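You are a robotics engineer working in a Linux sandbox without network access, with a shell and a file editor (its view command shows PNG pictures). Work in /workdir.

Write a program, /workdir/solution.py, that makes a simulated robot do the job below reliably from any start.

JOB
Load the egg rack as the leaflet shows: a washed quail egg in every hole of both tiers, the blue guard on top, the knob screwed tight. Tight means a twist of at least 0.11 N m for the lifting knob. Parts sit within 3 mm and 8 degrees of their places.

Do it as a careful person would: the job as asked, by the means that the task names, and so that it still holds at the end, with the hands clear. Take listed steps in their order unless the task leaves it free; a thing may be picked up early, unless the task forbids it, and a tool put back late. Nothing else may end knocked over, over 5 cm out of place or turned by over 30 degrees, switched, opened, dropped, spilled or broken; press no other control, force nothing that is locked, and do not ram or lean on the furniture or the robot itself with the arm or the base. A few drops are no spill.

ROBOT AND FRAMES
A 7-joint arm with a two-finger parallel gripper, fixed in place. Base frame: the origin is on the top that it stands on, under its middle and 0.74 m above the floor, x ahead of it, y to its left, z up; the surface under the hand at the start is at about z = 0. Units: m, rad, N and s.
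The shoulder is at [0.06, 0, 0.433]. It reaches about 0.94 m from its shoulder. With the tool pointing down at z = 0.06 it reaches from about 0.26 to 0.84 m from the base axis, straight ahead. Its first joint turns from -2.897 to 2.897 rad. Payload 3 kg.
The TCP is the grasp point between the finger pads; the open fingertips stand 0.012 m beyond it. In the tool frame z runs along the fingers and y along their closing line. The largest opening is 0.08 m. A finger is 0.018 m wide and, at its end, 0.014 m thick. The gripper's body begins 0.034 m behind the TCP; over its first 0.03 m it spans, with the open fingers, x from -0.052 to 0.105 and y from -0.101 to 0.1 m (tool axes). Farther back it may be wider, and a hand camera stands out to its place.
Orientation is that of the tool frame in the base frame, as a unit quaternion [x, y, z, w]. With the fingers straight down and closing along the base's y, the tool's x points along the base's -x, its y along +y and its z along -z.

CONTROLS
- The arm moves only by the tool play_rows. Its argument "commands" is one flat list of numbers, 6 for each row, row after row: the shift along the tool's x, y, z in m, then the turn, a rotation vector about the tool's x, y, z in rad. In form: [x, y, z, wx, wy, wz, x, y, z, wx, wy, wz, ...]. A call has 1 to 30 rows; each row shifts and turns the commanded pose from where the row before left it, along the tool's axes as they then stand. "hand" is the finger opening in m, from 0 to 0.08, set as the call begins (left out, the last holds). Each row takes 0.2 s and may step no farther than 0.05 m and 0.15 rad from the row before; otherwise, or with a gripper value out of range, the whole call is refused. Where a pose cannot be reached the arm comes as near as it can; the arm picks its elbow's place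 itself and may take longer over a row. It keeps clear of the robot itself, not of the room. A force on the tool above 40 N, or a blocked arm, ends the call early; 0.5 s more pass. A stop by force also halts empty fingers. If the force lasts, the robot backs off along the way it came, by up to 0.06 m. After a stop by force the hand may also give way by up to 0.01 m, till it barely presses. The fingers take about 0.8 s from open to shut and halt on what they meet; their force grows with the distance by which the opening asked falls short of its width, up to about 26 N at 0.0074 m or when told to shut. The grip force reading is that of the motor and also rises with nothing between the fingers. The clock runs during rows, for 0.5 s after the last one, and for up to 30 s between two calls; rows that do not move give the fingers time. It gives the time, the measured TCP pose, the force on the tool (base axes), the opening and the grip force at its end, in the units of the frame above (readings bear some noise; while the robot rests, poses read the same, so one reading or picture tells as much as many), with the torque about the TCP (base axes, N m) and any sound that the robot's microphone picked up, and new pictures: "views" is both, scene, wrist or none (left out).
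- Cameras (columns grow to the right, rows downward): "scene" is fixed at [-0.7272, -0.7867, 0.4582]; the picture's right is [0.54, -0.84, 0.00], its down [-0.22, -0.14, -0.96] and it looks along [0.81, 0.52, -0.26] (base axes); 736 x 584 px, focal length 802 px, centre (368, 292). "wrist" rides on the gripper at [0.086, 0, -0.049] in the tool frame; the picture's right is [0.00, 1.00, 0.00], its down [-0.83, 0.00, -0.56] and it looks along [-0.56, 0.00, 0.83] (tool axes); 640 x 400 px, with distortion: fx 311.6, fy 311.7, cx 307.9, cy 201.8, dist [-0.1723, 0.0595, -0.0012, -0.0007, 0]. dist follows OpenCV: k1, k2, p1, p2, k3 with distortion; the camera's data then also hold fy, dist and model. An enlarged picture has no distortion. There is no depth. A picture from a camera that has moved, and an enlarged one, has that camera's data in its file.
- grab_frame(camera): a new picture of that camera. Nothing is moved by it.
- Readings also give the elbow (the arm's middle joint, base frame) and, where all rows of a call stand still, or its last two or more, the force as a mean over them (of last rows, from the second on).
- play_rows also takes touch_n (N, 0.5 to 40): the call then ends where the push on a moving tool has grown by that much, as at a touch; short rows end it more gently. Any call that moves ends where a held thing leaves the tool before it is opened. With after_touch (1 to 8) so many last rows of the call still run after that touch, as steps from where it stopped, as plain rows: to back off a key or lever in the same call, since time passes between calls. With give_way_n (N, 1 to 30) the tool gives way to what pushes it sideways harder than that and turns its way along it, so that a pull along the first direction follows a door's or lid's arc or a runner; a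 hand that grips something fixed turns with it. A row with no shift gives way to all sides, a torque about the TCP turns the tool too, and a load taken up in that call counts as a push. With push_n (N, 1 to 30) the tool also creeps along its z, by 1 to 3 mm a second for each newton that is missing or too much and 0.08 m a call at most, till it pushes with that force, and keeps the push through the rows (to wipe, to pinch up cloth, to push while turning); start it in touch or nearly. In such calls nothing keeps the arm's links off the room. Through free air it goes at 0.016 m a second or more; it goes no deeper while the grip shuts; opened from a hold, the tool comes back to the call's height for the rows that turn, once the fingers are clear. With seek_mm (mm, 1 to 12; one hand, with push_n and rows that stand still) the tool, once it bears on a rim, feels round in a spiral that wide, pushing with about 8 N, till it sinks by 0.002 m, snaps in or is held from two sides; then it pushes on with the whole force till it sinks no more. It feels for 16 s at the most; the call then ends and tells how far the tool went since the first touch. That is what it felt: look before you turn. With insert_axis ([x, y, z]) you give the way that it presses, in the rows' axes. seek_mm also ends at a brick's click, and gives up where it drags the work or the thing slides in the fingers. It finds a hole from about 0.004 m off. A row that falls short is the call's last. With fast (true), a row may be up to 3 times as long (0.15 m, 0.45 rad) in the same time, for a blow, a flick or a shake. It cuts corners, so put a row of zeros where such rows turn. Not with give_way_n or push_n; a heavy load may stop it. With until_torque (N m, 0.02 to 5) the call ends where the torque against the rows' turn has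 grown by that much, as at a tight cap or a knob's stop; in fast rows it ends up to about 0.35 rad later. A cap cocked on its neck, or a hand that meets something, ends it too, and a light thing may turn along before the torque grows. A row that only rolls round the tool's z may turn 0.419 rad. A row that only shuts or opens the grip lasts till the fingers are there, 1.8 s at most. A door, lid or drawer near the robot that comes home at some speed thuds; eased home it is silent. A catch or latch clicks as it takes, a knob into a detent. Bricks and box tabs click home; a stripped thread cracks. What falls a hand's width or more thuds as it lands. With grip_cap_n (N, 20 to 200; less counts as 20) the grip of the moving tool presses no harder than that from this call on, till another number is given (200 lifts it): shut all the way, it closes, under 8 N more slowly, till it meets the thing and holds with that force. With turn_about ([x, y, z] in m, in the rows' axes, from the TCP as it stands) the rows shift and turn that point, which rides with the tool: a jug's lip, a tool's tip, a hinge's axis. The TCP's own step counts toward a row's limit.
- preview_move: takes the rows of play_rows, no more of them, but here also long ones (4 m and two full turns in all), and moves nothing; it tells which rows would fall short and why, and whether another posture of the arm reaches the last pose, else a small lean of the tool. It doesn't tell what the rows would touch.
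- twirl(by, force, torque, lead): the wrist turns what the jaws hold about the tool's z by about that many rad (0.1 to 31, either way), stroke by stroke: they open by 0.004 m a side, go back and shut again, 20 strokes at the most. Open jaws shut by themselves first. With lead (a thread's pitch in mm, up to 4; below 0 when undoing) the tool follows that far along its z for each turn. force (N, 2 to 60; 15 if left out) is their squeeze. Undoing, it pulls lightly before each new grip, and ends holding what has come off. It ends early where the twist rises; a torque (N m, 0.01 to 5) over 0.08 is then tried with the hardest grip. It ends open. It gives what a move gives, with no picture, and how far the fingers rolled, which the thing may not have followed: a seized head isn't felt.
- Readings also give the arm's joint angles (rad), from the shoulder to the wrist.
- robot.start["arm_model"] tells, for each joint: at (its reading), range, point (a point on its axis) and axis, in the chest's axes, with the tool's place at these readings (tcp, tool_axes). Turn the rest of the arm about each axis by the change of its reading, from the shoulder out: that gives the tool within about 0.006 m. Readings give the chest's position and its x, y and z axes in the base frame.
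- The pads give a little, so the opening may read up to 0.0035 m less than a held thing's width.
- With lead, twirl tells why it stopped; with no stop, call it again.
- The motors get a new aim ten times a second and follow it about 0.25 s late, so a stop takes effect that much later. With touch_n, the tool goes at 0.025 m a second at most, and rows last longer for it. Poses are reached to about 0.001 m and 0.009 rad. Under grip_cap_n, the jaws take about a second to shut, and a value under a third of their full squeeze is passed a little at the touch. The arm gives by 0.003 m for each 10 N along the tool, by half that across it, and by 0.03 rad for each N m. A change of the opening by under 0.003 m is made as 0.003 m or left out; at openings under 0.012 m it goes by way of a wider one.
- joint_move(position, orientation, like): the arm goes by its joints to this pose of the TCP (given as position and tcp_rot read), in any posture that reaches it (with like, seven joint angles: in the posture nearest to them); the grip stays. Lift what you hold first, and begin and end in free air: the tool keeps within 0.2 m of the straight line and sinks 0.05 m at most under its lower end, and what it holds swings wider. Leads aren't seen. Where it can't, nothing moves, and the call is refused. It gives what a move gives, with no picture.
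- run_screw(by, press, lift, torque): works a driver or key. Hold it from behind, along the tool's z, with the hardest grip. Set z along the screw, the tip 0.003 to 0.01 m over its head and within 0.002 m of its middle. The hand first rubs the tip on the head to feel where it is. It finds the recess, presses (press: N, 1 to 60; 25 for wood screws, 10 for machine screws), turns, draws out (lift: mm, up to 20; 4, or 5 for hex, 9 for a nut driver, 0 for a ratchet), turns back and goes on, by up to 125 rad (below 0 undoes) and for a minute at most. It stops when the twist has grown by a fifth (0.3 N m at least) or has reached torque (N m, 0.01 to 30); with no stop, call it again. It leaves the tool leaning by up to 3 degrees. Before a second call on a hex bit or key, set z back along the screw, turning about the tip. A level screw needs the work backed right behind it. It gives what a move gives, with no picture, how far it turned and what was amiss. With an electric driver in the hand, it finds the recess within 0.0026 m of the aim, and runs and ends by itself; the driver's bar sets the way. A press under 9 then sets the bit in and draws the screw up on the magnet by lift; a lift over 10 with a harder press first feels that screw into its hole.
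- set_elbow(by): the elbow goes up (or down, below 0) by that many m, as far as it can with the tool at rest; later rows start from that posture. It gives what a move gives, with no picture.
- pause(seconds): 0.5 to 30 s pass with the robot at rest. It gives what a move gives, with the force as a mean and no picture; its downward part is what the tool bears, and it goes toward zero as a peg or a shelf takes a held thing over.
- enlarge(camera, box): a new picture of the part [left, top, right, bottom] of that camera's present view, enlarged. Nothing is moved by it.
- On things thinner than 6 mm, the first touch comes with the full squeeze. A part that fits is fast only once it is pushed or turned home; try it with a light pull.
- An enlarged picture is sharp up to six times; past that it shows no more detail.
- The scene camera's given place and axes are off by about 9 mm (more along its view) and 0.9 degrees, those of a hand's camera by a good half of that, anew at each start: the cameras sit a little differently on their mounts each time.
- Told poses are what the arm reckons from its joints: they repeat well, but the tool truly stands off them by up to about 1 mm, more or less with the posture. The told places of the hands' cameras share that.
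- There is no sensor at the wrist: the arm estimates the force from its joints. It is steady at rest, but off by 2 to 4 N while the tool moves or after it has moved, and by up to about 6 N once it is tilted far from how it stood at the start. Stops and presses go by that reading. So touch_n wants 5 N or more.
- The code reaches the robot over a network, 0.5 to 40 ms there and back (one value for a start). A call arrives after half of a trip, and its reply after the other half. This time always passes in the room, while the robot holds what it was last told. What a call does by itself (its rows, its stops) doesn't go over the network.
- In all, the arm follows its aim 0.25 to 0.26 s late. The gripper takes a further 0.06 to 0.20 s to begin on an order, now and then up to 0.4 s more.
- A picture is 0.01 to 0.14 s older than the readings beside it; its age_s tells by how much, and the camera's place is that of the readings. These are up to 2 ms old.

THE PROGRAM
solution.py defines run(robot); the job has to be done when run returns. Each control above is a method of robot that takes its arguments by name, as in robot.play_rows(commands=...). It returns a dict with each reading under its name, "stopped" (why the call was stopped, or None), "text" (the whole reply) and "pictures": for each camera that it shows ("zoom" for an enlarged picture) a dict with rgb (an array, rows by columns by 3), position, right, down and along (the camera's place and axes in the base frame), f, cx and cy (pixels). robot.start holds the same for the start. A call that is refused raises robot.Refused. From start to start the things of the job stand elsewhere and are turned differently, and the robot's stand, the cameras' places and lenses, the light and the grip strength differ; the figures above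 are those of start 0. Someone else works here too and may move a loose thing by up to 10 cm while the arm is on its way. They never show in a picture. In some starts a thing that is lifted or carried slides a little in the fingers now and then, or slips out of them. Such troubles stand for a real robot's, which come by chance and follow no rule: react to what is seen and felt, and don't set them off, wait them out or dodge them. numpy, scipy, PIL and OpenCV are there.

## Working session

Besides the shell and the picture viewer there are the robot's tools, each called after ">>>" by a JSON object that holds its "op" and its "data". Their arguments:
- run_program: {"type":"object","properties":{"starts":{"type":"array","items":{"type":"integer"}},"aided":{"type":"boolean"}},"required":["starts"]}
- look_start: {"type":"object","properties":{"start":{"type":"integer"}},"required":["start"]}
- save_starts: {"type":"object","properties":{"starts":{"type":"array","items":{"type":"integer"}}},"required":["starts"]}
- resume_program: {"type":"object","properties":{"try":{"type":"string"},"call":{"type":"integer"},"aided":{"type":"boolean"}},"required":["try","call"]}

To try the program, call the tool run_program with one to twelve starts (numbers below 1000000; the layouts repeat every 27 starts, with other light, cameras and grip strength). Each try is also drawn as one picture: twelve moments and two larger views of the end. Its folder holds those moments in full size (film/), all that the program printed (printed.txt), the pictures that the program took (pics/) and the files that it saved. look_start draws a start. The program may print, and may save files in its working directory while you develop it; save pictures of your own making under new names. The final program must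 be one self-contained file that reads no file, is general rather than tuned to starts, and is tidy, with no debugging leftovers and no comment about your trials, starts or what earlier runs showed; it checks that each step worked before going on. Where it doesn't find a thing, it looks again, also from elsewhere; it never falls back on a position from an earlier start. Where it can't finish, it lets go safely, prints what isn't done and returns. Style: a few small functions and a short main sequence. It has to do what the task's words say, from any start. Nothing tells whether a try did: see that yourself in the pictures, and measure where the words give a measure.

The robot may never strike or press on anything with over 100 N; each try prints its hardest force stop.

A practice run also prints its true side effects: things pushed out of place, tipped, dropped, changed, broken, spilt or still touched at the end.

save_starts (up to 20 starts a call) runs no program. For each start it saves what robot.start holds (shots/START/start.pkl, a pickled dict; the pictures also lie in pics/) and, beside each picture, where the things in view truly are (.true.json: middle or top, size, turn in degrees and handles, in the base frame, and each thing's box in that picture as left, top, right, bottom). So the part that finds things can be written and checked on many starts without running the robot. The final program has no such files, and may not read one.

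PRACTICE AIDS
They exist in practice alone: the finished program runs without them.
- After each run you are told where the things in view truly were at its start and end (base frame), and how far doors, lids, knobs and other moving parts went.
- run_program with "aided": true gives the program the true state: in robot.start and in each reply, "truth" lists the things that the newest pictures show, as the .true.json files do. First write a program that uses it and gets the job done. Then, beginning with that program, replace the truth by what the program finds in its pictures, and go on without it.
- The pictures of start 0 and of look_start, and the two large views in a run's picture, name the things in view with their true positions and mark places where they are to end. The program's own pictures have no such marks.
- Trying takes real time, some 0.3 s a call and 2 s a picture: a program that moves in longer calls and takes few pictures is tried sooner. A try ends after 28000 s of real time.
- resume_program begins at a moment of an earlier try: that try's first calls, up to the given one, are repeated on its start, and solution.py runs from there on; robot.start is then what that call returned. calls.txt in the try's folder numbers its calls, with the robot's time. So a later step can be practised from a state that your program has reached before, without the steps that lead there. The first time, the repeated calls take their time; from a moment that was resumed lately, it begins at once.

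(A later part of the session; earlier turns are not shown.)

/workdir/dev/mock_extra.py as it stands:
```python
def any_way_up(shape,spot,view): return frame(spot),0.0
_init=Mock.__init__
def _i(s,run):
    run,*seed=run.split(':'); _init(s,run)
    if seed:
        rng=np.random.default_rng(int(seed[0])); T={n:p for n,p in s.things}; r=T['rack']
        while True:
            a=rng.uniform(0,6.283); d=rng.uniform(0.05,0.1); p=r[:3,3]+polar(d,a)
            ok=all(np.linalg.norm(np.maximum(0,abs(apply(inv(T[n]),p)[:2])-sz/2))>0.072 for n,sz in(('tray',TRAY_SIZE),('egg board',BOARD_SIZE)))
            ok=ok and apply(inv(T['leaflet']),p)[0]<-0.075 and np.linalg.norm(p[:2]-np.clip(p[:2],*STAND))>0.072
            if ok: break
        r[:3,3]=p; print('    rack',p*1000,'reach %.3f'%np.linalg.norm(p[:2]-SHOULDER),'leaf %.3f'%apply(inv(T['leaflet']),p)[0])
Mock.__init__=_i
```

>>> {"op": "run_program", "data": {"starts": [220,221,222,223,224,225,226,227,228,229,230,231], "aided": false}}

```text
start 220: the program ran to its end; ended at 1003 s after 762 calls; force stops 0; side effects: none; picture: runs/056_start220/film.png
truly, at the start (base frame, m): egg rack foot middle [0.348, -0.081, 0.067], turned -145.0 degrees; egg tier middle [0.15, -0.176, 0.027], turned -137.0 degrees; washed quail egg middle [0.489, 0.186, 0.03], turned -135.0 degrees; washed quail egg middle [0.453, 0.15, 0.03], turned -45.0 degrees; washed quail egg middle [0.416, 0.113, 0.03], turned 45.0 degrees; washed quail egg middle [0.379, 0.076, 0.03], turned 135.0 degrees; washed quail egg middle [0.526, 0.15, 0.03], turned -135.0 degrees; washed quail egg middle [0.489, 0.113, 0.03], turned -45.0 degrees; egg tier middle [0.034, -0.286, 0.027], turned -137.0 degrees; washed quail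 egg middle [0.453, 0.076, 0.03], turned 45.0 degrees; washed quail egg middle [0.416, 0.04, 0.03], turned 135.0 degrees; washed quail egg middle [0.563, 0.113, 0.03], turned -135.0 degrees; washed quail egg middle [0.526, 0.076, 0.03], turned -45.0 degrees; washed quail egg middle [0.489, 0.04, 0.03], turned 45.0 degrees; washed quail egg middle [0.452, 0.003, 0.03], turned 135.0 degrees; orange spacer middle [0.15, -0.338, 0.018], turned -134.0 degrees
truly, at the end (base frame, m): egg rack foot middle [0.367, -0.152, 0.067], turned -147.0 degrees; egg tier middle [0.368, -0.152, 0.089], turned -147.0 degrees; washed quail egg middle [0.329, -0.176, 0.085], turned 7.0 degrees; washed quail egg middle [0.327, -0.13, 0.084], turned 115.0 degrees; washed quail egg middle [0.365, -0.106, 0.035], turned 69.0 degrees; washed quail egg middle [0.326, -0.131, 0.036], turned -121.0 degrees; washed quail egg middle [0.408, -0.173, 0.035], turned -113.0 degrees; egg tier middle [0.367, -0.152, 0.041], turned -147.0 degrees; washed quail egg middle [0.406, -0.126, 0.036], turned 137.0 degrees; washed quail egg middle [0.366, -0.106, 0.084], turned -18.0 degrees; washed quail egg middle [0.406, -0.127, 0.084], turned -25.0 degrees; washed quail egg middle [0.37, -0.197, 0.085], turned 78.0 degrees; washed quail egg middle [0.408, -0.173, 0.084], turned 160.0 degrees; blue egg guard middle [0.367, -0.152, 0.114], turned -90.0 degrees; lifting knob middle [0.367, -0.152, 0.137], turned -47.0 degrees; egg rack leaflet middle [0.567, -0.311, 0.133], turned -131.0 degrees
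The rack is loaded and its knob is tight.

start 221: the program ran to its end; ended at 972 s after 709 calls; force stops 0; side effects: none; picture: runs/056_start221/film.png
truly, at the start (base frame, m): egg rack foot middle [0.338, -0.142, 0.067], turned -146.0 degrees; egg tier middle [0.141, -0.216, 0.027], turned -141.0 degrees; washed quail egg middle [0.454, 0.151, 0.03], turned -135.0 degrees; washed quail egg middle [0.417, 0.114, 0.03], turned -45.0 degrees; washed quail egg middle [0.381, 0.078, 0.03], turned 45.0 degrees; washed quail egg middle [0.344, 0.041, 0.03], turned 135.0 degrees; washed quail egg middle [0.491, 0.114, 0.03], turned -135.0 degrees; washed quail egg middle [0.454, 0.078, 0.03], turned -45.0 degrees; egg tier middle [0.017, -0.317, 0.027], turned -141.0 degrees; washed quail egg middle [0.417, 0.041, 0.03], turned 45.0 degrees; washed quail egg middle [0.38, 0.004, 0.03], turned 135.0 degrees; washed quail egg middle [0.527, 0.078, 0.03], turned -135.0 degrees; washed quail egg middle [0.491, 0.041, 0.03], turned -45.0 degrees; washed quail egg middle [0.454, 0.004, 0.03], turned 45.0 degrees; washed quail egg middle [0.417, -0.032, 0.03], turned 135.0 degrees; orange spacer middle [0.126, -0.406, 0.018], turned -138.0 degrees
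truly, at the end (base frame, m): egg rack foot middle [0.339, -0.142, 0.067], turned -147.0 degrees; egg tier middle [0.339, -0.142, 0.089], turned -149.0 degrees; washed quail egg middle [0.299, -0.166, 0.036], turned -161.0 degrees; washed quail egg middle [0.298, -0.12, 0.085], turned -27.0 degrees; washed quail egg middle [0.34, -0.187, 0.036], turned -175.0 degrees; washed quail egg middle [0.298, -0.12, 0.035], turned 158.0 degrees; egg tier middle [0.338, -0.141, 0.041], turned -148.0 degrees; washed quail egg middle [0.338, -0.096, 0.084], turned -109.0 degrees; washed quail egg middle [0.378, -0.118, 0.084], turned -115.0 degrees; washed quail egg middle [0.34, -0.188, 0.085], turned -15.0 degrees; washed quail egg middle [0.3, -0.166, 0.084], turned -17.0 degrees; washed quail egg middle [0.379, -0.164, 0.085], turned -178.0 degrees; blue egg guard middle [0.338, -0.142, 0.114], turned -148.0 degrees; lifting knob middle [0.339, -0.142, 0.137], turned 53.0 degrees; egg rack leaflet middle [0.456, -0.392, 0.133], turned -136.0 degrees; green egg board middle [0.438, 0.056, 0.016], turned -135.0 degrees
The rack is loaded and its knob is tight.

start 222: the program ran to its end; ended at 971 s after 711 calls; force stops 0; side effects: none; picture: runs/056_start222/film.png
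truly, at the start (base frame, m): egg rack foot middle [0.382, 0.089, 0.067], turned 91.0 degrees; egg tier middle [0.253, -0.092, 0.027], turned -89.0 degrees; washed quail egg middle [0.214, 0.378, 0.03], turned -90.0 degrees; washed quail egg middle [0.214, 0.326, 0.03], turned 0.0 degrees; washed quail egg middle [0.214, 0.274, 0.03], turned 90.0 degrees; washed quail egg middle [0.214, 0.222, 0.03], turned 180.0 degrees; washed quail egg middle [0.266, 0.378, 0.03], turned -90.0 degrees; washed quail egg middle [0.266, 0.326, 0.03], turned 0.0 degrees; egg tier middle [0.255, -0.252, 0.027], turned -89.0 degrees; washed quail egg middle [0.266, 0.274, 0.03], turned 90.0 degrees; washed quail egg middle [0.266, 0.222, 0.03], turned 180.0 degrees; washed quail egg middle [0.318, 0.378, 0.03], turned -90.0 degrees; washed quail egg middle [0.318, 0.326, 0.03], turned 0.0 degrees; washed quail egg middle [0.318, 0.274, 0.03], turned 90.0 degrees; washed quail egg middle [0.318, 0.222, 0.03], turned 180.0 degrees; orange spacer middle [0.375, -0.193, 0.018], turned -1.0 degrees
truly, at the end (base frame, m): egg rack foot middle [0.382, 0.089, 0.067], turned 91.0 degrees; egg tier middle [0.382, 0.089, 0.089], turned 28.0 degrees; washed quail egg middle [0.383, 0.043, 0.035], turned 162.0 degrees; washed quail egg middle [0.342, 0.111, 0.036], turned 60.0 degrees; washed quail egg middle [0.341, 0.067, 0.084], turned 160.0 degrees; washed quail egg middle [0.423, 0.11, 0.085], turned 29.0 degrees; washed quail egg middle [0.343, 0.065, 0.036], turned 122.0 degrees; washed quail egg middle [0.422, 0.066, 0.035], turned -22.0 degrees; egg tier middle [0.382, 0.089, 0.041], turned 31.0 degrees; washed quail egg middle [0.384, 0.135, 0.084], turned 155.0 degrees; washed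 quail egg middle [0.38, 0.043, 0.084], turned -68.0 degrees; washed quail egg middle [0.343, 0.113, 0.084], turned 149.0 degrees; washed quail egg middle [0.421, 0.064, 0.085], turned 33.0 degrees; blue egg guard middle [0.382, 0.089, 0.114], turned -29.0 degrees; lifting knob middle [0.382, 0.089, 0.137], turned -85.0 degrees; egg rack leaflet middle [0.616, 0.135, 0.133], turned -80.0 degrees
The rack is loaded and its knob is tight.

start 223: the program ran to its end; ended at 956 s after 721 calls; force stops 0; side effects: none; picture: runs/056_start223/film.png
truly, at the start (base frame, m): egg rack foot middle [0.347, 0.12, 0.067], turned -80.0 degrees; egg tier middle [0.254, -0.071, 0.027], turned -92.0 degrees; washed quail egg middle [0.214, 0.428, 0.03], turned -90.0 degrees; washed quail egg middle [0.214, 0.376, 0.03], turned 0.0 degrees; washed quail egg middle [0.214, 0.324, 0.03], turned 90.0 degrees; washed quail egg middle [0.214, 0.272, 0.03], turned 180.0 degrees; washed quail egg middle [0.266, 0.428, 0.03], turned -90.0 degrees; washed quail egg middle [0.266, 0.376, 0.03], turned 0.0 degrees; egg tier middle [0.247, -0.23, 0.027], turned -92.0 degrees; washed quail egg middle [0.266, 0.324, 0.03], turned 90.0 degrees; washed quail egg middle [0.266, 0.272, 0.03], turned 180.0 degrees; washed quail egg middle [0.318, 0.428, 0.03], turned -90.0 degrees; washed quail egg middle [0.318, 0.376, 0.03], turned 0.0 degrees; washed quail egg middle [0.318, 0.324, 0.03], turned 90.0 degrees; washed quail egg middle [0.318, 0.272, 0.03], turned 180.0 degrees; orange spacer middle [0.41, -0.281, 0.018], turned 116.0 degrees
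truly, at the end (base frame, m): egg rack foot middle [0.346, 0.12, 0.067], turned -79.0 degrees; egg tier middle [0.346, 0.12, 0.089], turned -20.0 degrees; washed quail egg middle [0.303, 0.135, 0.035], turned 74.0 degrees; washed quail egg middle [0.354, 0.075, 0.084], turned 65.0 degrees; egg tier middle [0.346, 0.12, 0.041], turned 40.0 degrees; washed quail egg middle [0.339, 0.165, 0.036], turned 101.0 degrees; washed quail egg middle [0.311, 0.09, 0.084], turned 13.0 degrees; washed quail egg middle [0.389, 0.104, 0.084], turned -69.0 degrees; washed quail egg middle [0.303, 0.135, 0.084], turned 107.0 degrees; washed quail egg middle [0.338, 0.165, 0.085], turned 143.0 degrees; washed quail egg middle [0.381, 0.149, 0.085], turned -2.0 degrees; blue egg guard middle [0.346, 0.119, 0.114], turned 40.0 degrees; lifting knob middle [0.346, 0.12, 0.137], turned -13.0 degrees; egg rack leaflet middle [0.589, 0.14, 0.133], turned -90.0 degrees; green egg board middle [0.27, 0.35, 0.016], turned -90.0 degrees
The rack is loaded and its knob is tight.

start 224: the program ran to its end; ended at 947 s after 708 calls; force stops 0; side effects: none; picture: runs/056_start224/film.png
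truly, at the start (base frame, m): egg rack foot middle [0.327, -0.157, 0.067], turned 135.0 degrees; egg tier middle [0.131, -0.214, 0.027], turned -141.0 degrees; washed quail egg middle [0.458, 0.152, 0.03], turned -136.0 degrees; washed quail egg middle [0.421, 0.116, 0.03], turned -46.0 degrees; washed quail egg middle [0.383, 0.08, 0.03], turned 44.0 degrees; washed quail egg middle [0.345, 0.044, 0.03], turned 134.0 degrees; washed quail egg middle [0.494, 0.115, 0.03], turned -136.0 degrees; washed quail egg middle [0.457, 0.079, 0.03], turned -46.0 degrees; egg tier middle [0.007, -0.315, 0.027], turned -141.0 degrees; washed quail egg middle [0.419, 0.043, 0.03], turned 44.0 degrees; washed quail egg middle [0.382, 0.007, 0.03], turned 134.0 degrees; washed quail egg middle [0.53, 0.078, 0.03], turned -136.0 degrees; washed quail egg middle [0.493, 0.041, 0.03], turned -46.0 degrees; washed quail egg middle [0.455, 0.006, 0.03], turned 44.0 degrees; washed quail egg middle [0.418, -0.031, 0.03], turned 134.0 degrees; orange spacer middle [0.116, -0.414, 0.018], turned 19.0 degrees
truly, at the end (base frame, m): egg rack foot middle [0.327, -0.156, 0.067], turned 135.0 degrees; egg tier middle [0.327, -0.156, 0.089], turned -42.0 degrees; washed quail egg middle [0.283, -0.17, 0.085], turned 23.0 degrees; washed quail egg middle [0.338, -0.112, 0.035], turned -97.0 degrees; washed quail egg middle [0.293, -0.125, 0.036], turned 137.0 degrees; egg tier middle [0.327, -0.156, 0.041], turned -43.0 degrees; washed quail egg middle [0.371, -0.143, 0.036], turned 13.0 degrees; washed quail egg middle [0.293, -0.125, 0.084], turned -12.0 degrees; washed quail egg middle [0.337, -0.111, 0.085], turned -28.0 degrees; washed quail egg middle [0.317, -0.201, 0.085],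 turned -78.0 degrees; washed quail egg middle [0.371, -0.142, 0.085], turned 33.0 degrees; washed quail egg middle [0.361, -0.187, 0.084], turned 172.0 degrees; blue egg guard middle [0.327, -0.157, 0.114], turned -106.0 degrees; lifting knob middle [0.327, -0.156, 0.137], turned 111.0 degrees; egg rack leaflet middle [0.553, -0.274, 0.133], turned -137.0 degrees
The rack is loaded and its knob is tight.

start 225: the program ran to its end; ended at 760 s after 506 calls; force stops 0; side effects: none; picture: runs/056_start225/film.png
truly, at the start (base frame, m): egg rack foot middle [0.376, -0.063, 0.067], turned -135.0 degrees; egg tier middle [0.213, -0.148, 0.027], turned -138.0 degrees; washed quail egg middle [0.527, 0.225, 0.03], turned -136.0 degrees; washed quail egg middle [0.49, 0.189, 0.03], turned -46.0 degrees; washed quail egg middle [0.453, 0.153, 0.03], turned 44.0 degrees; washed quail egg middle [0.416, 0.117, 0.03], turned 134.0 degrees; washed quail egg middle [0.564, 0.188, 0.03], turned -136.0 degrees; washed quail egg middle [0.526, 0.152, 0.03], turned -46.0 degrees; egg tier middle [0.094, -0.255, 0.027], turned -138.0 degrees; washed quail egg middle [0.489, 0.116, 0.03], turned 44.0 degrees; washed quail egg middle [0.452, 0.08, 0.03], turned 134.0 degrees; washed quail egg middle [0.6, 0.151, 0.03], turned -136.0 degrees; washed quail egg middle [0.563, 0.115, 0.03], turned -46.0 degrees; washed quail egg middle [0.526, 0.079, 0.03], turned 44.0 degrees; washed quail egg middle [0.488, 0.042, 0.03], turned 134.0 degrees; orange spacer middle [0.233, -0.306, 0.018], turned -82.0 degrees
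truly, at the end (base frame, m): egg rack foot middle [0.432, -0.091, 0.067], turned -135.0 degrees; egg tier middle [0.213, -0.148, 0.027], turned -138.0 degrees; washed quail egg middle [0.527, 0.225, 0.03], turned -136.0 degrees; washed quail egg middle [0.49, 0.189, 0.03], turned -46.0 degrees; washed quail egg middle [0.453, 0.153, 0.03], turned 44.0 degrees; washed quail egg middle [0.416, 0.117, 0.03], turned 134.0 degrees; washed quail egg middle [0.564, 0.188, 0.03], turned -136.0 degrees; washed quail egg middle [0.526, 0.152, 0.03], turned -46.0 degrees; egg tier middle [0.094, -0.255, 0.027], turned -138.0 degrees; washed quail egg middle [0.489, 0.116, 0.03], turned 44.0 degrees; washed quail egg middle [0.452, 0.08, 0.03], turned 134.0 degrees; washed quail egg middle [0.6, 0.151, 0.03], turned -136.0 degrees; washed quail egg middle [0.563, 0.115, 0.03], turned -46.0 degrees; washed quail egg middle [0.526, 0.079, 0.03], turned 44.0 degrees; washed quail egg middle [0.488, 0.042, 0.03], turned 134.0 degrees; orange spacer middle [0.233, -0.306, 0.018], turned -82.0 degrees
Not finished: the views of the tier do not agree. Still to do: put on 1 x guard, put on 2 x tier, put on 1 x spacer, put on 1 x knob, put on 12 x egg, screw the knob tight.

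start 226: the program ran to its end; ended at 975 s after 719 calls; force stops 0; side effects: none; picture: runs/056_start226/film.png
truly, at the start (base frame, m): egg rack foot middle [0.385, 0.13, 0.067], turned 22.0 degrees; egg tier middle [0.228, -0.074, 0.027], turned -94.0 degrees; washed quail egg middle [0.214, 0.428, 0.03], turned -90.0 degrees; washed quail egg middle [0.214, 0.376, 0.03], turned 0.0 degrees; washed quail egg middle [0.214, 0.324, 0.03], turned 90.0 degrees; washed quail egg middle [0.214, 0.272, 0.03], turned 180.0 degrees; washed quail egg middle [0.266, 0.428, 0.03], turned -90.0 degrees; washed quail egg middle [0.266, 0.376, 0.03], turned 0.0 degrees; egg tier middle [0.217, -0.234, 0.027], turned -94.0 degrees; washed quail egg middle [0.266, 0.324, 0.03], turned 90.0 degrees; washed quail egg middle [0.266, 0.272, 0.03], turned 180.0 degrees; washed quail egg middle [0.318, 0.428, 0.03], turned -90.0 degrees; washed quail egg middle [0.318, 0.376, 0.03], turned 0.0 degrees; washed quail egg middle [0.318, 0.324, 0.03], turned 90.0 degrees; washed quail egg middle [0.318, 0.272, 0.03], turned 180.0 degrees; orange spacer middle [0.404, -0.219, 0.018], turned 19.0 degrees
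truly, at the end (base frame, m): egg rack foot middle [0.383, 0.131, 0.067], turned 21.0 degrees; egg tier middle [0.383, 0.131, 0.089], turned 21.0 degrees; washed quail egg middle [0.375, 0.086, 0.036], turned 141.0 degrees; washed quail egg middle [0.376, 0.086, 0.084], turned 53.0 degrees; washed quail egg middle [0.34, 0.115, 0.035], turned 14.0 degrees; washed quail egg middle [0.418, 0.101, 0.035], turned -33.0 degrees; egg tier middle [0.383, 0.131, 0.041], turned 20.0 degrees; washed quail egg middle [0.34, 0.114, 0.084], turned -76.0 degrees; washed quail egg middle [0.419, 0.102, 0.085], turned -104.0 degrees; washed quail egg middle [0.347, 0.16, 0.085], turned 50.0 degrees; washed quail egg middle [0.39, 0.177, 0.085], turned 89.0 degrees; washed quail egg middle [0.426, 0.148, 0.085], turned -143.0 degrees; blue egg guard middle [0.383, 0.131, 0.114], turned -100.0 degrees; lifting knob middle [0.383, 0.131, 0.137], turned 133.0 degrees; egg rack leaflet middle [0.619, 0.086, 0.133], turned -86.0 degrees; green egg board middle [0.271, 0.35, 0.016], turned -90.0 degrees
The rack is loaded and its knob is tight.

start 227: the program ran to its end; ended at 978 s after 727 calls; force stops 0; side effects: none; picture: runs/056_start227/film.png
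truly, at the start (base frame, m): egg rack foot middle [0.339, -0.141, 0.067], turned -33.0 degrees; egg tier middle [0.134, -0.2, 0.027], turned -141.0 degrees; washed quail egg middle [0.454, 0.151, 0.03], turned -135.0 degrees; washed quail egg middle [0.417, 0.114, 0.03], turned -45.0 degrees; washed quail egg middle [0.381, 0.078, 0.03], turned 45.0 degrees; washed quail egg middle [0.344, 0.041, 0.03], turned 135.0 degrees; washed quail egg middle [0.491, 0.114, 0.03], turned -135.0 degrees; washed quail egg middle [0.454, 0.078, 0.03], turned -45.0 degrees; egg tier middle [0.01, -0.301, 0.027], turned -141.0 degrees; washed quail egg middle [0.417, 0.041, 0.03], turned 45.0 degrees; washed quail egg middle [0.38, 0.004, 0.03], turned 135.0 degrees; washed quail egg middle [0.527, 0.078, 0.03], turned -135.0 degrees; washed quail egg middle [0.491, 0.041, 0.03], turned -45.0 degrees; washed quail egg middle [0.454, 0.004, 0.03], turned 45.0 degrees; washed quail egg middle [0.417, -0.033, 0.03], turned 135.0 degrees; orange spacer middle [0.125, -0.352, 0.018], turned 159.0 degrees
truly, at the end (base frame, m): egg rack foot middle [0.34, -0.141, 0.067], turned -33.0 degrees; egg tier middle [0.34, -0.141, 0.089], turned -94.0 degrees; washed quail egg middle [0.343, -0.095, 0.035], turned -75.0 degrees; washed quail egg middle [0.301, -0.115, 0.085], turned -24.0 degrees; washed quail egg middle [0.302, -0.115, 0.035], turned 153.0 degrees; egg tier middle [0.34, -0.141, 0.041], turned -154.0 degrees; washed quail egg middle [0.381, -0.12, 0.035], turned 20.0 degrees; washed quail egg middle [0.298, -0.161, 0.085], turned 115.0 degrees; washed quail egg middle [0.337, -0.187, 0.084], turned -143.0 degrees; washed quail egg middle [0.381, -0.12, 0.085], turned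 -25.0 degrees; washed quail egg middle [0.342, -0.095, 0.084], turned 163.0 degrees; washed quail egg middle [0.378, -0.166, 0.084], turned 175.0 degrees; blue egg guard middle [0.34, -0.141, 0.114], turned -154.0 degrees; lifting knob middle [0.34, -0.141, 0.137], turned -146.0 degrees; egg rack leaflet middle [0.528, -0.327, 0.133], turned -134.0 degrees; green egg board middle [0.438, 0.055, 0.016], turned -135.0 degrees
The rack is loaded and its knob is tight.

start 228: the program ran to its end; ended at 1715 s after 1289 calls; force stops 0; side effects: none; picture: runs/056_start228/film.png
truly, at the start (base frame, m): egg rack foot middle [0.275, 0.331, 0.067], turned -91.0 degrees; egg tier middle [0.238, 0.121, 0.027], turned -85.0 degrees; washed quail egg middle [0.214, 0.628, 0.03], turned -90.0 degrees; washed quail egg middle [0.214, 0.576, 0.03], turned 0.0 degrees; washed quail egg middle [0.214, 0.524, 0.03], turned 90.0 degrees; washed quail egg middle [0.214, 0.472, 0.03], turned 180.0 degrees; washed quail egg middle [0.266, 0.628, 0.03], turned -90.0 degrees; washed quail egg middle [0.266, 0.576, 0.03], turned 0.0 degrees; egg tier middle [0.252, -0.038, 0.027], turned -85.0 degrees; washed quail egg middle [0.266, 0.524, 0.03], turned 90.0 degrees; washed quail egg middle [0.266, 0.472, 0.03], turned 180.0 degrees; washed quail egg middle [0.318, 0.628, 0.03], turned -90.0 degrees; washed quail egg middle [0.318, 0.576, 0.03], turned 0.0 degrees; washed quail egg middle [0.318, 0.524, 0.03], turned 90.0 degrees; washed quail egg middle [0.318, 0.472, 0.03], turned 180.0 degrees; orange spacer middle [0.35, -0.071, 0.018], turned 101.0 degrees
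truly, at the end (base frame, m): egg rack foot middle [0.275, 0.331, 0.067], turned -92.0 degrees; egg tier middle [0.275, 0.331, 0.089], turned -99.0 degrees; washed quail egg middle [0.279, 0.377, 0.035], turned 3.0 degrees; washed quail egg middle [0.238, 0.357, 0.035], turned 139.0 degrees; washed quail egg middle [0.268, 0.285, 0.085], turned 157.0 degrees; washed quail egg middle [0.232, 0.314, 0.084], turned 164.0 degrees; egg tier middle [0.275, 0.331, 0.041], turned -36.0 degrees; washed quail egg middle [0.234, 0.312, 0.036], turned -80.0 degrees; washed quail egg middle [0.318, 0.347, 0.084], turned 162.0 degrees; washed quail egg middle [0.282, 0.376, 0.084], turned 29.0 degrees; washed quail egg middle [0.239, 0.36, 0.084], turned 67.0 degrees; washed quail egg middle [0.311, 0.302, 0.084], turned 165.0 degrees; blue egg guard middle [0.275, 0.331, 0.114], turned -32.0 degrees; lifting knob middle [0.275, 0.331, 0.137], turned 38.0 degrees
The rack is loaded and its knob is tight.

start 229: the program ran to its end; ended at 1073 s after 808 calls; force stops 0; side effects: none; picture: runs/056_start229/film.png
truly, at the start (base frame, m): egg rack foot middle [0.518, 0.083, 0.067], turned -146.0 degrees; egg tier middle [0.319, 0.008, 0.027], turned -132.0 degrees; washed quail egg middle [0.666, 0.363, 0.03], turned -135.0 degrees; washed quail egg middle [0.629, 0.326, 0.03], turned -45.0 degrees; washed quail egg middle [0.593, 0.29, 0.03], turned 45.0 degrees; washed quail egg middle [0.556, 0.253, 0.03], turned 135.0 degrees; washed quail egg middle [0.703, 0.326, 0.03], turned -135.0 degrees; washed quail egg middle [0.666, 0.29, 0.03], turned -45.0 degrees; egg tier middle [0.212, -0.111, 0.027], turned -132.0 degrees; washed quail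 egg middle [0.629, 0.253, 0.03], turned 45.0 degrees; washed quail egg middle [0.593, 0.216, 0.03], turned 135.0 degrees; washed quail egg middle [0.74, 0.29, 0.03], turned -135.0 degrees; washed quail egg middle [0.703, 0.253, 0.03], turned -45.0 degrees; washed quail egg middle [0.666, 0.216, 0.03], turned 45.0 degrees; washed quail egg middle [0.629, 0.18, 0.03], turned 135.0 degrees; orange spacer middle [0.359, -0.204, 0.018], turned -20.0 degrees
truly, at the end (base frame, m): egg rack foot middle [0.518, 0.083, 0.067], turned -147.0 degrees; egg tier middle [0.519, 0.083, 0.041], turned -87.0 degrees; washed quail egg middle [0.48, 0.057, 0.084], turned 87.0 degrees; washed quail egg middle [0.478, 0.104, 0.036], turned 154.0 degrees; washed quail egg middle [0.48, 0.058, 0.036], turned 35.0 degrees; washed quail egg middle [0.522, 0.037, 0.085], turned 157.0 degrees; egg tier middle [0.518, 0.083, 0.089], turned -85.0 degrees; washed quail egg middle [0.521, 0.037, 0.035], turned 87.0 degrees; washed quail egg middle [0.515, 0.129, 0.085], turned -14.0 degrees; washed quail egg middle [0.56, 0.063, 0.085], turned 153.0 degrees; washed quail egg middle [0.477, 0.103, 0.084], turned -137.0 degrees; washed quail egg middle [0.556, 0.109, 0.085], turned 124.0 degrees; blue egg guard middle [0.518, 0.083, 0.114], turned -88.0 degrees; lifting knob middle [0.518, 0.083, 0.137], turned 137.0 degrees; tier board middle [0.314, -0.095, 0.016], turned -132.0 degrees
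The rack is loaded and its knob is tight.

start 230: the program ran to its end; ended at 944 s after 705 calls; force stops 0; side effects: none; picture: runs/056_start230/film.png
truly, at the start (base frame, m): egg rack foot middle [0.37, 0.111, 0.067], turned -7.0 degrees; egg tier middle [0.225, -0.078, 0.027], turned -92.0 degrees; washed quail egg middle [0.214, 0.428, 0.03], turned -90.0 degrees; washed quail egg middle [0.214, 0.376, 0.03], turned 0.0 degrees; washed quail egg middle [0.214, 0.324, 0.03], turned 90.0 degrees; washed quail egg middle [0.214, 0.272, 0.03], turned 180.0 degrees; washed quail egg middle [0.266, 0.428, 0.03], turned -90.0 degrees; washed quail egg middle [0.266, 0.376, 0.03], turned 0.0 degrees; egg tier middle [0.221, -0.238, 0.027], turned -92.0 degrees; washed quail egg middle [0.266, 0.324, 0.03], turned 90.0 degrees; washed quail egg middle [0.266, 0.272, 0.03], turned 180.0 degrees; washed quail egg middle [0.318, 0.428, 0.03], turned -90.0 degrees; washed quail egg middle [0.318, 0.376, 0.03], turned 0.0 degrees; washed quail egg middle [0.318, 0.324, 0.03], turned 90.0 degrees; washed quail egg middle [0.318, 0.272, 0.03], turned 180.0 degrees; orange spacer middle [0.336, -0.192, 0.018], turned -43.0 degrees
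truly, at the end (base frame, m): egg rack foot middle [0.368, 0.126, 0.067], turned -6.0 degrees; egg tier middle [0.368, 0.126, 0.089], turned -127.0 degrees; washed quail egg middle [0.322, 0.131, 0.084], turned 52.0 degrees; washed quail egg middle [0.341, 0.088, 0.036], turned -48.0 degrees; washed quail egg middle [0.341, 0.089, 0.085], turned 17.0 degrees; washed quail egg middle [0.387, 0.084, 0.036], turned -147.0 degrees; egg tier middle [0.368, 0.126, 0.041], turned 55.0 degrees; washed quail egg middle [0.322, 0.13, 0.036], turned 173.0 degrees; washed quail egg middle [0.35, 0.168, 0.085], turned -71.0 degrees; washed quail egg middle [0.386, 0.083, 0.085], turned -59.0 degrees; washed quail egg middle [0.395, 0.163, 0.084], turned 89.0 degrees; washed quail egg middle [0.414, 0.12, 0.084], turned -176.0 degrees; blue egg guard middle [0.368, 0.126, 0.114], turned -67.0 degrees; lifting knob middle [0.368, 0.126, 0.137], turned -98.0 degrees; egg rack leaflet middle [0.593, 0.11, 0.133], turned -91.0 degrees
The rack is loaded and its knob is tight.

start 231: the program ran to its end; ended at 1075 s after 805 calls; force stops 0; side effects: none; picture: runs/056_start231/film.png
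truly, at the start (base frame, m): egg rack foot middle [0.316, -0.14, 0.067], turned -122.0 degrees; egg tier middle [0.13, -0.205, 0.027], turned -135.0 degrees; washed quail egg middle [0.454, 0.151, 0.03], turned -135.0 degrees; washed quail egg middle [0.417, 0.114, 0.03], turned -45.0 degrees; washed quail egg middle [0.381, 0.078, 0.03], turned 45.0 degrees; washed quail egg middle [0.344, 0.041, 0.03], turned 135.0 degrees; washed quail egg middle [0.491, 0.114, 0.03], turned -135.0 degrees; washed quail egg middle [0.454, 0.078, 0.03], turned -45.0 degrees; egg tier middle [0.018, -0.319, 0.027], turned -135.0 degrees; washed quail egg middle [0.417, 0.041, 0.03], turned 45.0 degrees; washed quail egg middle [0.38, 0.004, 0.03], turned 135.0 degrees; washed quail egg middle [0.527, 0.078, 0.03], turned -135.0 degrees; washed quail egg middle [0.491, 0.041, 0.03], turned -45.0 degrees; washed quail egg middle [0.454, 0.004, 0.03], turned 45.0 degrees; washed quail egg middle [0.417, -0.033, 0.03], turned 135.0 degrees; orange spacer middle [0.099, -0.486, 0.018], turned -26.0 degrees
truly, at the end (base frame, m): egg rack foot middle [0.343, -0.162, 0.067], turned -120.0 degrees; egg tier middle [0.344, -0.162, 0.089], turned -61.0 degrees; washed quail egg middle [0.39, -0.161, 0.036], turned -12.0 degrees; washed quail egg middle [0.298, -0.161, 0.084], turned 23.0 degrees; washed quail egg middle [0.32, -0.123, 0.036], turned -40.0 degrees; egg tier middle [0.344, -0.162, 0.041], turned -59.0 degrees; washed quail egg middle [0.366, -0.122, 0.036], turned 58.0 degrees; washed quail egg middle [0.322, -0.122, 0.085], turned -96.0 degrees; washed quail egg middle [0.32, -0.202, 0.085], turned 174.0 degrees; washed quail egg middle [0.366, -0.202, 0.085],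 turned -33.0 degrees; washed quail egg middle [0.367, -0.123, 0.084], turned 70.0 degrees; washed quail egg middle [0.39, -0.163, 0.084], turned 27.0 degrees; blue egg guard middle [0.344, -0.162, 0.114], turned -122.0 degrees; lifting knob middle [0.343, -0.162, 0.137], turned -76.0 degrees; egg rack leaflet middle [0.608, -0.275, 0.133], turned -140.0 degrees; green egg board middle [0.439, 0.057, 0.016], turned -135.0 degrees
The rack is loaded and its knob is tight.
```

```bash
cd /workdir; md5sum solution.py; ls runs/056_start225 | head; ls runs/056_start225/pics | wc -l; ls runs/056_start225/pics | head -40; cut -c1-170 runs/056_start225/calls.txt | head -70; cat dev/sheetp.py
```

```text
d9e270b6fe09b78f1a6cb029458e5931  solution.py
calls.txt
film
film.png
pics
printed.txt
solution.py
222
000_scene.json
000_scene.png
000_wrist.json
000_wrist.png
005_wrist.json
005_wrist.png
008_wrist.json
008_wrist.png
012_wrist.json
012_wrist.png
015_wrist.json
015_wrist.png
019_wrist.json
019_wrist.png
028_zoom.json
028_zoom.png
035_zoom.json
035_zoom.png
042_zoom.json
042_zoom.png
047_zoom.json
047_zoom.png
053_zoom.json
053_zoom.png
059_zoom.json
059_zoom.png
069_wrist.json
069_wrist.png
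072_wrist.json
072_wrist.png
076_wrist.json
076_wrist.png
079_wrist.json
079_wrist.png
083_wrist.json
083_wrist.png
089_zoom.json
089_zoom.png
099_zoom.json
099_zoom.png
1 1.7 s play_rows
2 4.1 s joint_move
3 5.1 s pause
4 5.2 s grab_frame
5 7.0 s joint_move
6 8.0 s pause
7 8.0 s grab_frame
8 9.9 s joint_move
9 10.9 s pause
10 10.9 s grab_frame
11 12.8 s joint_move
12 13.8 s pause
13 13.9 s grab_frame
14 15.7 s joint_move
15 16.7 s pause
16 16.8 s grab_frame
17 28.6 s joint_move
18 30.7 s joint_move
19 32.7 s joint_move
20 35.0 s joint_move
21 36.3 s joint_move
22 37.3 s pause
23 37.3 s enlarge
24 38.7 s joint_move
25 40.8 s joint_move
26 42.9 s joint_move
27 44.1 s joint_move
28 45.1 s pause
29 45.1 s enlarge
30 46.4 s joint_move
31 48.8 s joint_move
32 51.3 s joint_move
33 52.3 s pause
34 52.3 s enlarge
35 54.7 s joint_move
36 57.1 s joint_move
37 58.2 s pause
38 58.2 s enlarge
39 60.3 s joint_move
40 62.3 s joint_move
41 63.6 s joint_move
42 64.6 s pause
43 64.6 s enlarge
44 65.9 s joint_move
45 68.0 s joint_move
46 70.2 s joint_move
47 71.2 s pause
48 71.3 s enlarge
49 73.4 s pause
50 74.7 s play_rows
51 76.4 s joint_move
52 78.1 s joint_move
53 79.8 s joint_move
54 81.5 s joint_move
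55 82.5 s pause
56 82.5 s grab_frame
57 84.4 s joint_move
58 85.4 s pause
59 85.4 s grab_frame
60 87.3 s joint_move
61 88.3 s pause
62 88.3 s grab_frame
63 90.2 s joint_move
64 91.2 s pause
65 91.2 s grab_frame
66 93.0 s joint_move
67 94.0 s pause
68 94.1 s grab_frame
69 106.3 s joint_move
70 108.8 s joint_move
import sys, glob
from PIL import Image, ImageDraw
run, names = sys.argv[1], sys.argv[2].split(',')
cols = int(sys.argv[3]) if len(sys.argv) > 3 else 4
W, H = 400, 320
im = Image.new('RGB', (cols * W, ((len(names) + cols - 1) // cols) * H))
for k, n in enumerate(names):
    p = Image.open(glob.glob(f'/workdir/runs/{run}/pics/{int(n):03d}_*.png')[0]).convert('RGB'); p.thumbnail((W, H))
    ImageDraw.Draw(p).text((4, 4), n, fill=(255, 255, 0))
    im.paste(p, (k % cols * W, k // cols * H))
im.save('/workdir/v/a.png')
```

View /workdir/runs/056_start225/film.png

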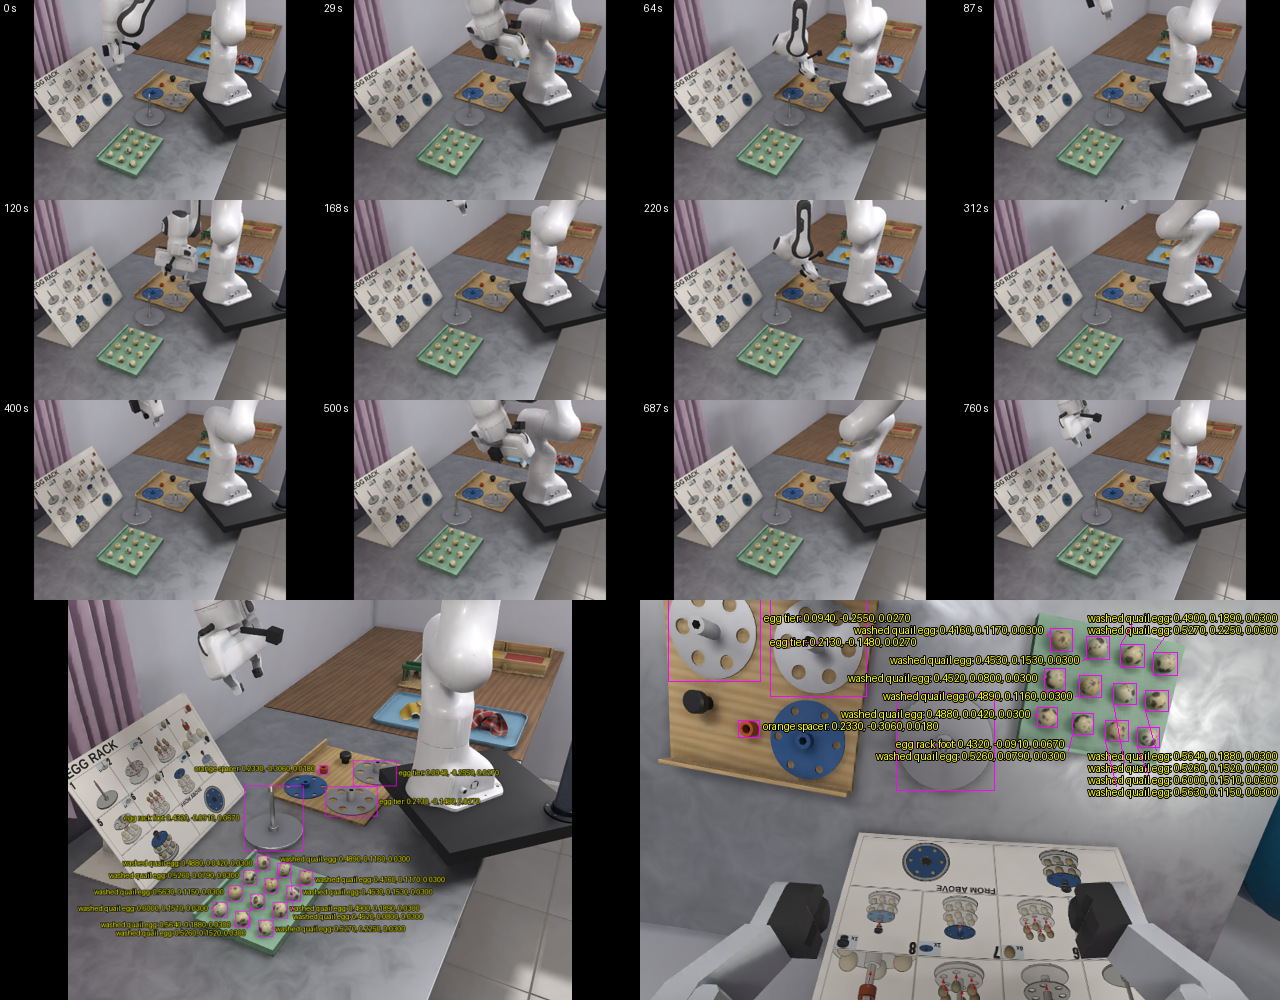

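```bash
cd /workdir && ls runs/056_start225/pics | grep png | tr '\n' ' '; python3 dev/sheetp.py 056_start225 5,8,12,15,19,28,35,42,47,53,59,89; cat runs/056_start225/pics/028_zoom.json; echo; cat runs/056_start225/pics/005_wrist.json; ls dev; cat dev/mock.py
```

```text
000_scene.png 000_wrist.png 005_wrist.png 008_wrist.png 012_wrist.png 015_wrist.png 019_wrist.png 028_zoom.png 035_zoom.png 042_zoom.png 047_zoom.png 053_zoom.png 059_zoom.png 069_wrist.png 072_wrist.png 076_wrist.png 079_wrist.png 083_wrist.png 089_zoom.png 099_zoom.png 106_zoom.png 112_zoom.png 117_zoom.png 127_zoom.png 136_wrist.png 139_wrist.png 143_wrist.png 146_wrist.png 149_wrist.png 157_zoom.png 166_zoom.png 172_zoom.png 175_zoom.png 180_zoom.png 184_zoom.png 190_wrist.png 193_wrist.png 196_wrist.png 199_wrist.png 203_wrist.png 209_zoom.png 216_zoom.png 222_zoom.png 225_zoom.png 230_zoom.png 239_zoom.png 248_wrist.png 251_wrist.png 254_wrist.png 257_wrist.png 260_wrist.png 266_zoom.png 274_zoom.png 280_zoom.png 285_zoom.png 291_zoom.png 297_zoom.png 305_wrist.png 308_wrist.png 312_wrist.png 315_wrist.png 318_wrist.png 326_zoom.png 333_zoom.png 337_zoom.png 342_zoom.png 346_zoom.png 353_zoom.png 362_wrist.png 365_wrist.png 368_wrist.png 371_wrist.png 374_wrist.png 382_zoom.png 387_zoom.png 391_zoom.png 394_zoom.png 399_zoom.png 405_zoom.png 413_wrist.png 416_wrist.png 420_wrist.png 423_wrist.png 426_wrist.png 431_zoom.png 435_zoom.png 441_zoom.png 449_zoom.png 456_zoom.png 465_wrist.png 468_wrist.png 471_wrist.png 474_wrist.png 477_wrist.png 485_zoom.png 489_zoom.png 492_zoom.png 495_zoom.png 499_zoom.png 508_wrist.png 511_wrist.png 514_wrist.png 517_wrist.png 520_wrist.png 525_zoom.png 533_zoom.png 537_zoom.png 541_zoom.png 545_zoom.png 550_zoom.png 555_wrist.png {"position": [0.0622, -0.2707, 0.1773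], "right": [0.5546, -0.8321, 0.0016], "down": [-0.8077, -0.5388, -0.2394], "along": [0.2001, 0.1315, -0.9709], "f": 404.6, "cx": 321.7, "cy": 178.1, "age_s": 0.021}
{"position": [0.1039, -0.2551, 0.569], "right": [0.984, 0.1783, -0.001], "down": [0.1685, -0.9281, 0.332], "along": [0.0582, -0.3269, -0.9432], "f": 311.6, "cx": 307.9, "cy": 201.8, "fy": 311.7, "dist": [-0.1723, 0.0595, -0.0012, -0.0007, 0], "model": "radial", "age_s": 0.04}an210.py
an210b.py
b_screw.sh
blot.py
calib.pkl
e1.py
e2.py
e3.py
ed.py
egglog.py
eggs.py
eggset.py
exp_self.py
final_a.py
final_b.py
fp.py
gaps.py
h14.npy
hand.py
harness.py
harness2.py
harness3.py
held2.pkl
held2.py
heldr.py
inhand.py
kin.py
layouts.txt
lg.sh
lgroll.sh
lib0.py
lint.py
meas.py
meas2.py
metric.pkl
metric.py
mk_resume.py
mock.py
mock_extra.py
mockall.sh
mounts.pkl
multi.py
off.py
pass2.py
pics.py
recal.py
rel.py
resume_table.py
screw_tail.py
sheet.py
sheetp.py
skin.py
skin2.py
skin3.py
skin4.py
skin5.py
skincases.pkl
slotstat.py
solution_keep.py
spin1.py
spin2.py
spin3.py
stock.py
sum.py
tilt.py
tilt2.py
truth_tail.py
tw.py
tw_tail.py
# mock.py RUN... : control flow and planning on a kinematic robot, vision stubbed by the run's logged stock
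exec(open('/workdir/dev/off.py').read())
import re,os
VERB=os.environ.get('V')
def log(*a):
    s=' '.join(map(fmt,a))
    if VERB or a[0] in('TROUBLE','!','  route','room') : print('   ',s)
    if a[0]=='grasp' and len(a)>4: OUT.append('%s%.1f/%d'%(a[1][0],a[2],round(a[8])))
def keep(*a): pass
class Mock:
    class Refused(Exception): pass
    def __init__(s,run):
        s.start=load(run)['start']; s.m=Arm(Fake(s.start)); s.q=s.m.joints; s.w=0.08; s.held=None; s.calls=0; s.things=[]; seen={}
        for l in open(f'/workdir/runs/{run}/log.txt'):
            g=re.match(r' *(\d+) +(scenery|stock|search) ([a-z ]+?) (?:[\d.]+ )?\((\S+) (\S+) (\S+) y(\S+)',l)
            if not g: continue
            p=upright((float(g[4])/1e3,float(g[5])/1e3),float(g[6])/1e3,float(g[7])*DEG)
            if g[2]=='scenery' or g[3]=='rack' and 'rack' not in seen: seen[g[3]]=p
            if g[2]=='stock' and len(s.things)<17: s.things.append([g[3],p])
        s.things+=[[k,v] for k,v in seen.items()]
    def tool(s): return s.m.forward(s.q[None])[0][0]
    def reply(s,stopped=None,text=''):
        s.calls+=1; T=s.tool(); pic=s.start['pictures']['wrist']
        if s.held: s.held[0][1]=T@s.held[1]
        return {'position':T[:3,3],'tcp_rot':Rotation.from_matrix(T[:3,:3]).as_quat(),'joint angles':s.q,'grip_width':s.w,'wrist_force':[0,0,0],'ft_torque':[0,0,getattr(s,'tq',0)],'stopped':stopped,'text':text,'pictures':{'wrist':pic,'zoom':pic}}
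    def follow(s,commands):
        T,q,ok=s.tool(),s.q,True
        for r in np.reshape(commands,(-1,6)):
            T=T@frame(r[:3],r[3:]); j,a=s.m.inverse(T[None],q[None],7,0.2); q=j[0]; ok=ok and a[0]
        return q,ok
    def play_rows(s,commands,hand=None,**k):
        if hand==0:
            near=[t for t in s.things if t[0] in('egg','tier','guard','spacer','knob') and np.linalg.norm(apply(t[1],SH[t[0]].height*.7*UP)-s.tool()[:3,3])<0.02]
            near=near or [t for t in s.things if t[0]=='rack' and np.linalg.norm(apply(t[1],0.055*UP)-s.tool()[:3,3])<0.02]
            s.w=(0.01 if near[0][0]=='rack' else SH[near[0][0]].width-0.001) if near else 0
            if near: s.held=(near[0],inv(s.tool())@near[0][1])
        elif hand is not None:
            if s.held and s.held[0][0]=='knob' and s.held[0][1][2,3]>0.1: s.held[0][1][2,3]=max(0.122,s.held[0][1][2,3])
            s.w=hand; s.held=None; s.tq=0
        if s.held and s.held[0][0]=='knob' and k=={} and hand is None and 0.11<s.held[0][1][2,3]<0.13:
            s.turned=getattr(s,'turned',0)+np.reshape(commands,(-1,6))[:,5].sum(); s.tq=0.5*(s.turned>37.6)
        s.q,ok=s.follow(commands)
        if not ok: log('!','row falls short')
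        if s.held and s.held[0][0]!='egg' and k.get('touch_n')==8 and min(abs((s.tool()@s.held[1])[2,3]+0.0045-z) for z in(.024,.057,.073,.106,.1273))<0.001:
            s.q=s.m.inverse(shifted(s.tool(),0.0043*UP)[None],s.q[None],8,0)[0][0]
        return s.reply('the torque grew' if 'until_torque' in k else None)
    def preview_move(s,commands): return s.reply(text='' if s.follow(commands)[1] else 'would fall short')
    def joint_move(s,position,orientation,like): s.q=np.array(like); return s.reply()
    def pause(s,**k): return s.reply()
    enlarge=grab_frame=pause
    def twirl(s,**k):
        s.q=s.m.inverse(upright(s.tool()[:2,3],0.142,0)[None]@frame(-s.tool()[:3,3])@s.tool(),s.q[None],8,0)[0][0]; s.w=0.042; s.reply(); s.held=None
        return dict(s.reply(stopped='the torque asked for',text=''),**{'fingers rolled':36})
def search(shape,views,middle,span,cell,count=1,yaws=None,taken=()):
    out=[p.copy() for n,p in R.things if n==shape.name and abs(p[:2,3]-middle[:2]).max()<=span and abs(p[2,3]-shape.rest)<0.006 and all(np.linalg.norm(p[:2,3]-xy)>r for xy,r in taken)]
    return sorted(out,key=lambda p:np.linalg.norm(p[:2,3]-middle[:2]))[:count]
def fit(shape,pose,views,ways=None,windows=None): return pose,1.0
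def scan(shape,poses,views,blur): return poses[1 if shape is KNOB and len(poses)<20 else len(poses)//2]
def follow_speckles(skin,view,pose): return pose,1.0
def skin_of(*a): return (1,)
def mount_error_from(*a): return np.eye(4)
if os.path.exists('/workdir/dev/mock_extra.py'): exec(open('/workdir/dev/mock_extra.py').read())
for r in sys.argv[1:]:
    R=Mock(r); OUT=[]; t0=time.time()
    try: real_run(R)
    except Exception: print(traceback.format_exc()[-500:])
    print(r,'calls',R.calls,'%.0fs'%(time.time()-t0),' '.join(OUT),flush=True)
```

View /workdir/v/a.png

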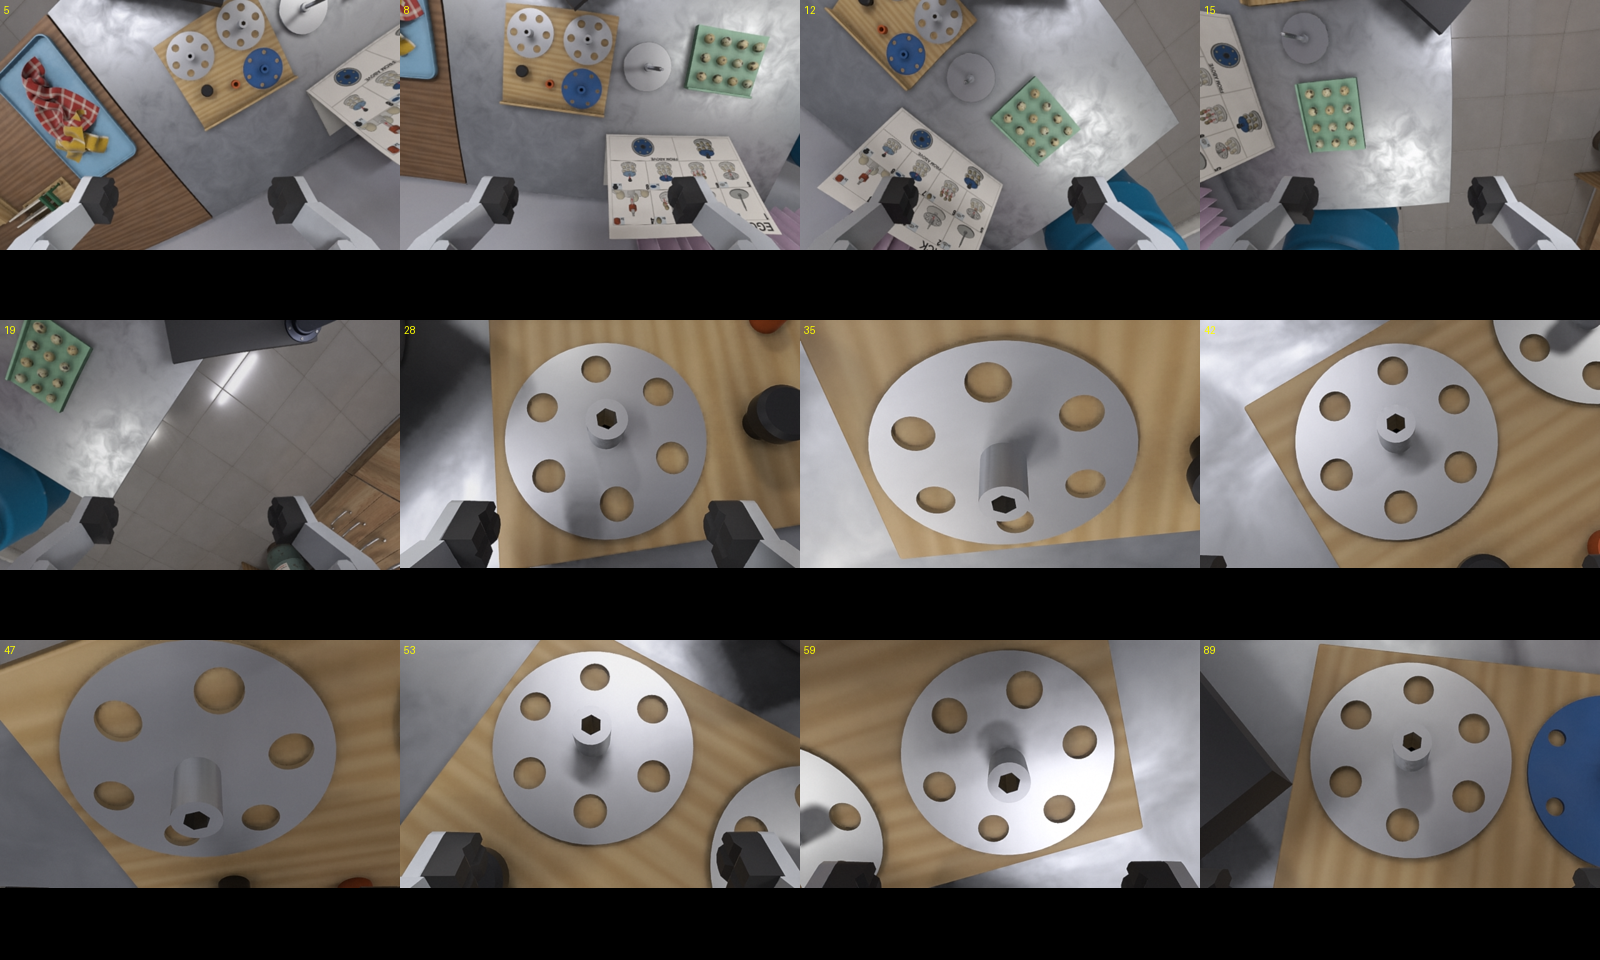

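>>> {"op": "save_starts", "data": {"starts": [225,228]}}

```text
shots/225: start.pkl, pics/000_scene.true.json, pics/000_wrist.true.json
shots/228: start.pkl, pics/000_scene.true.json, pics/000_wrist.true.json
```

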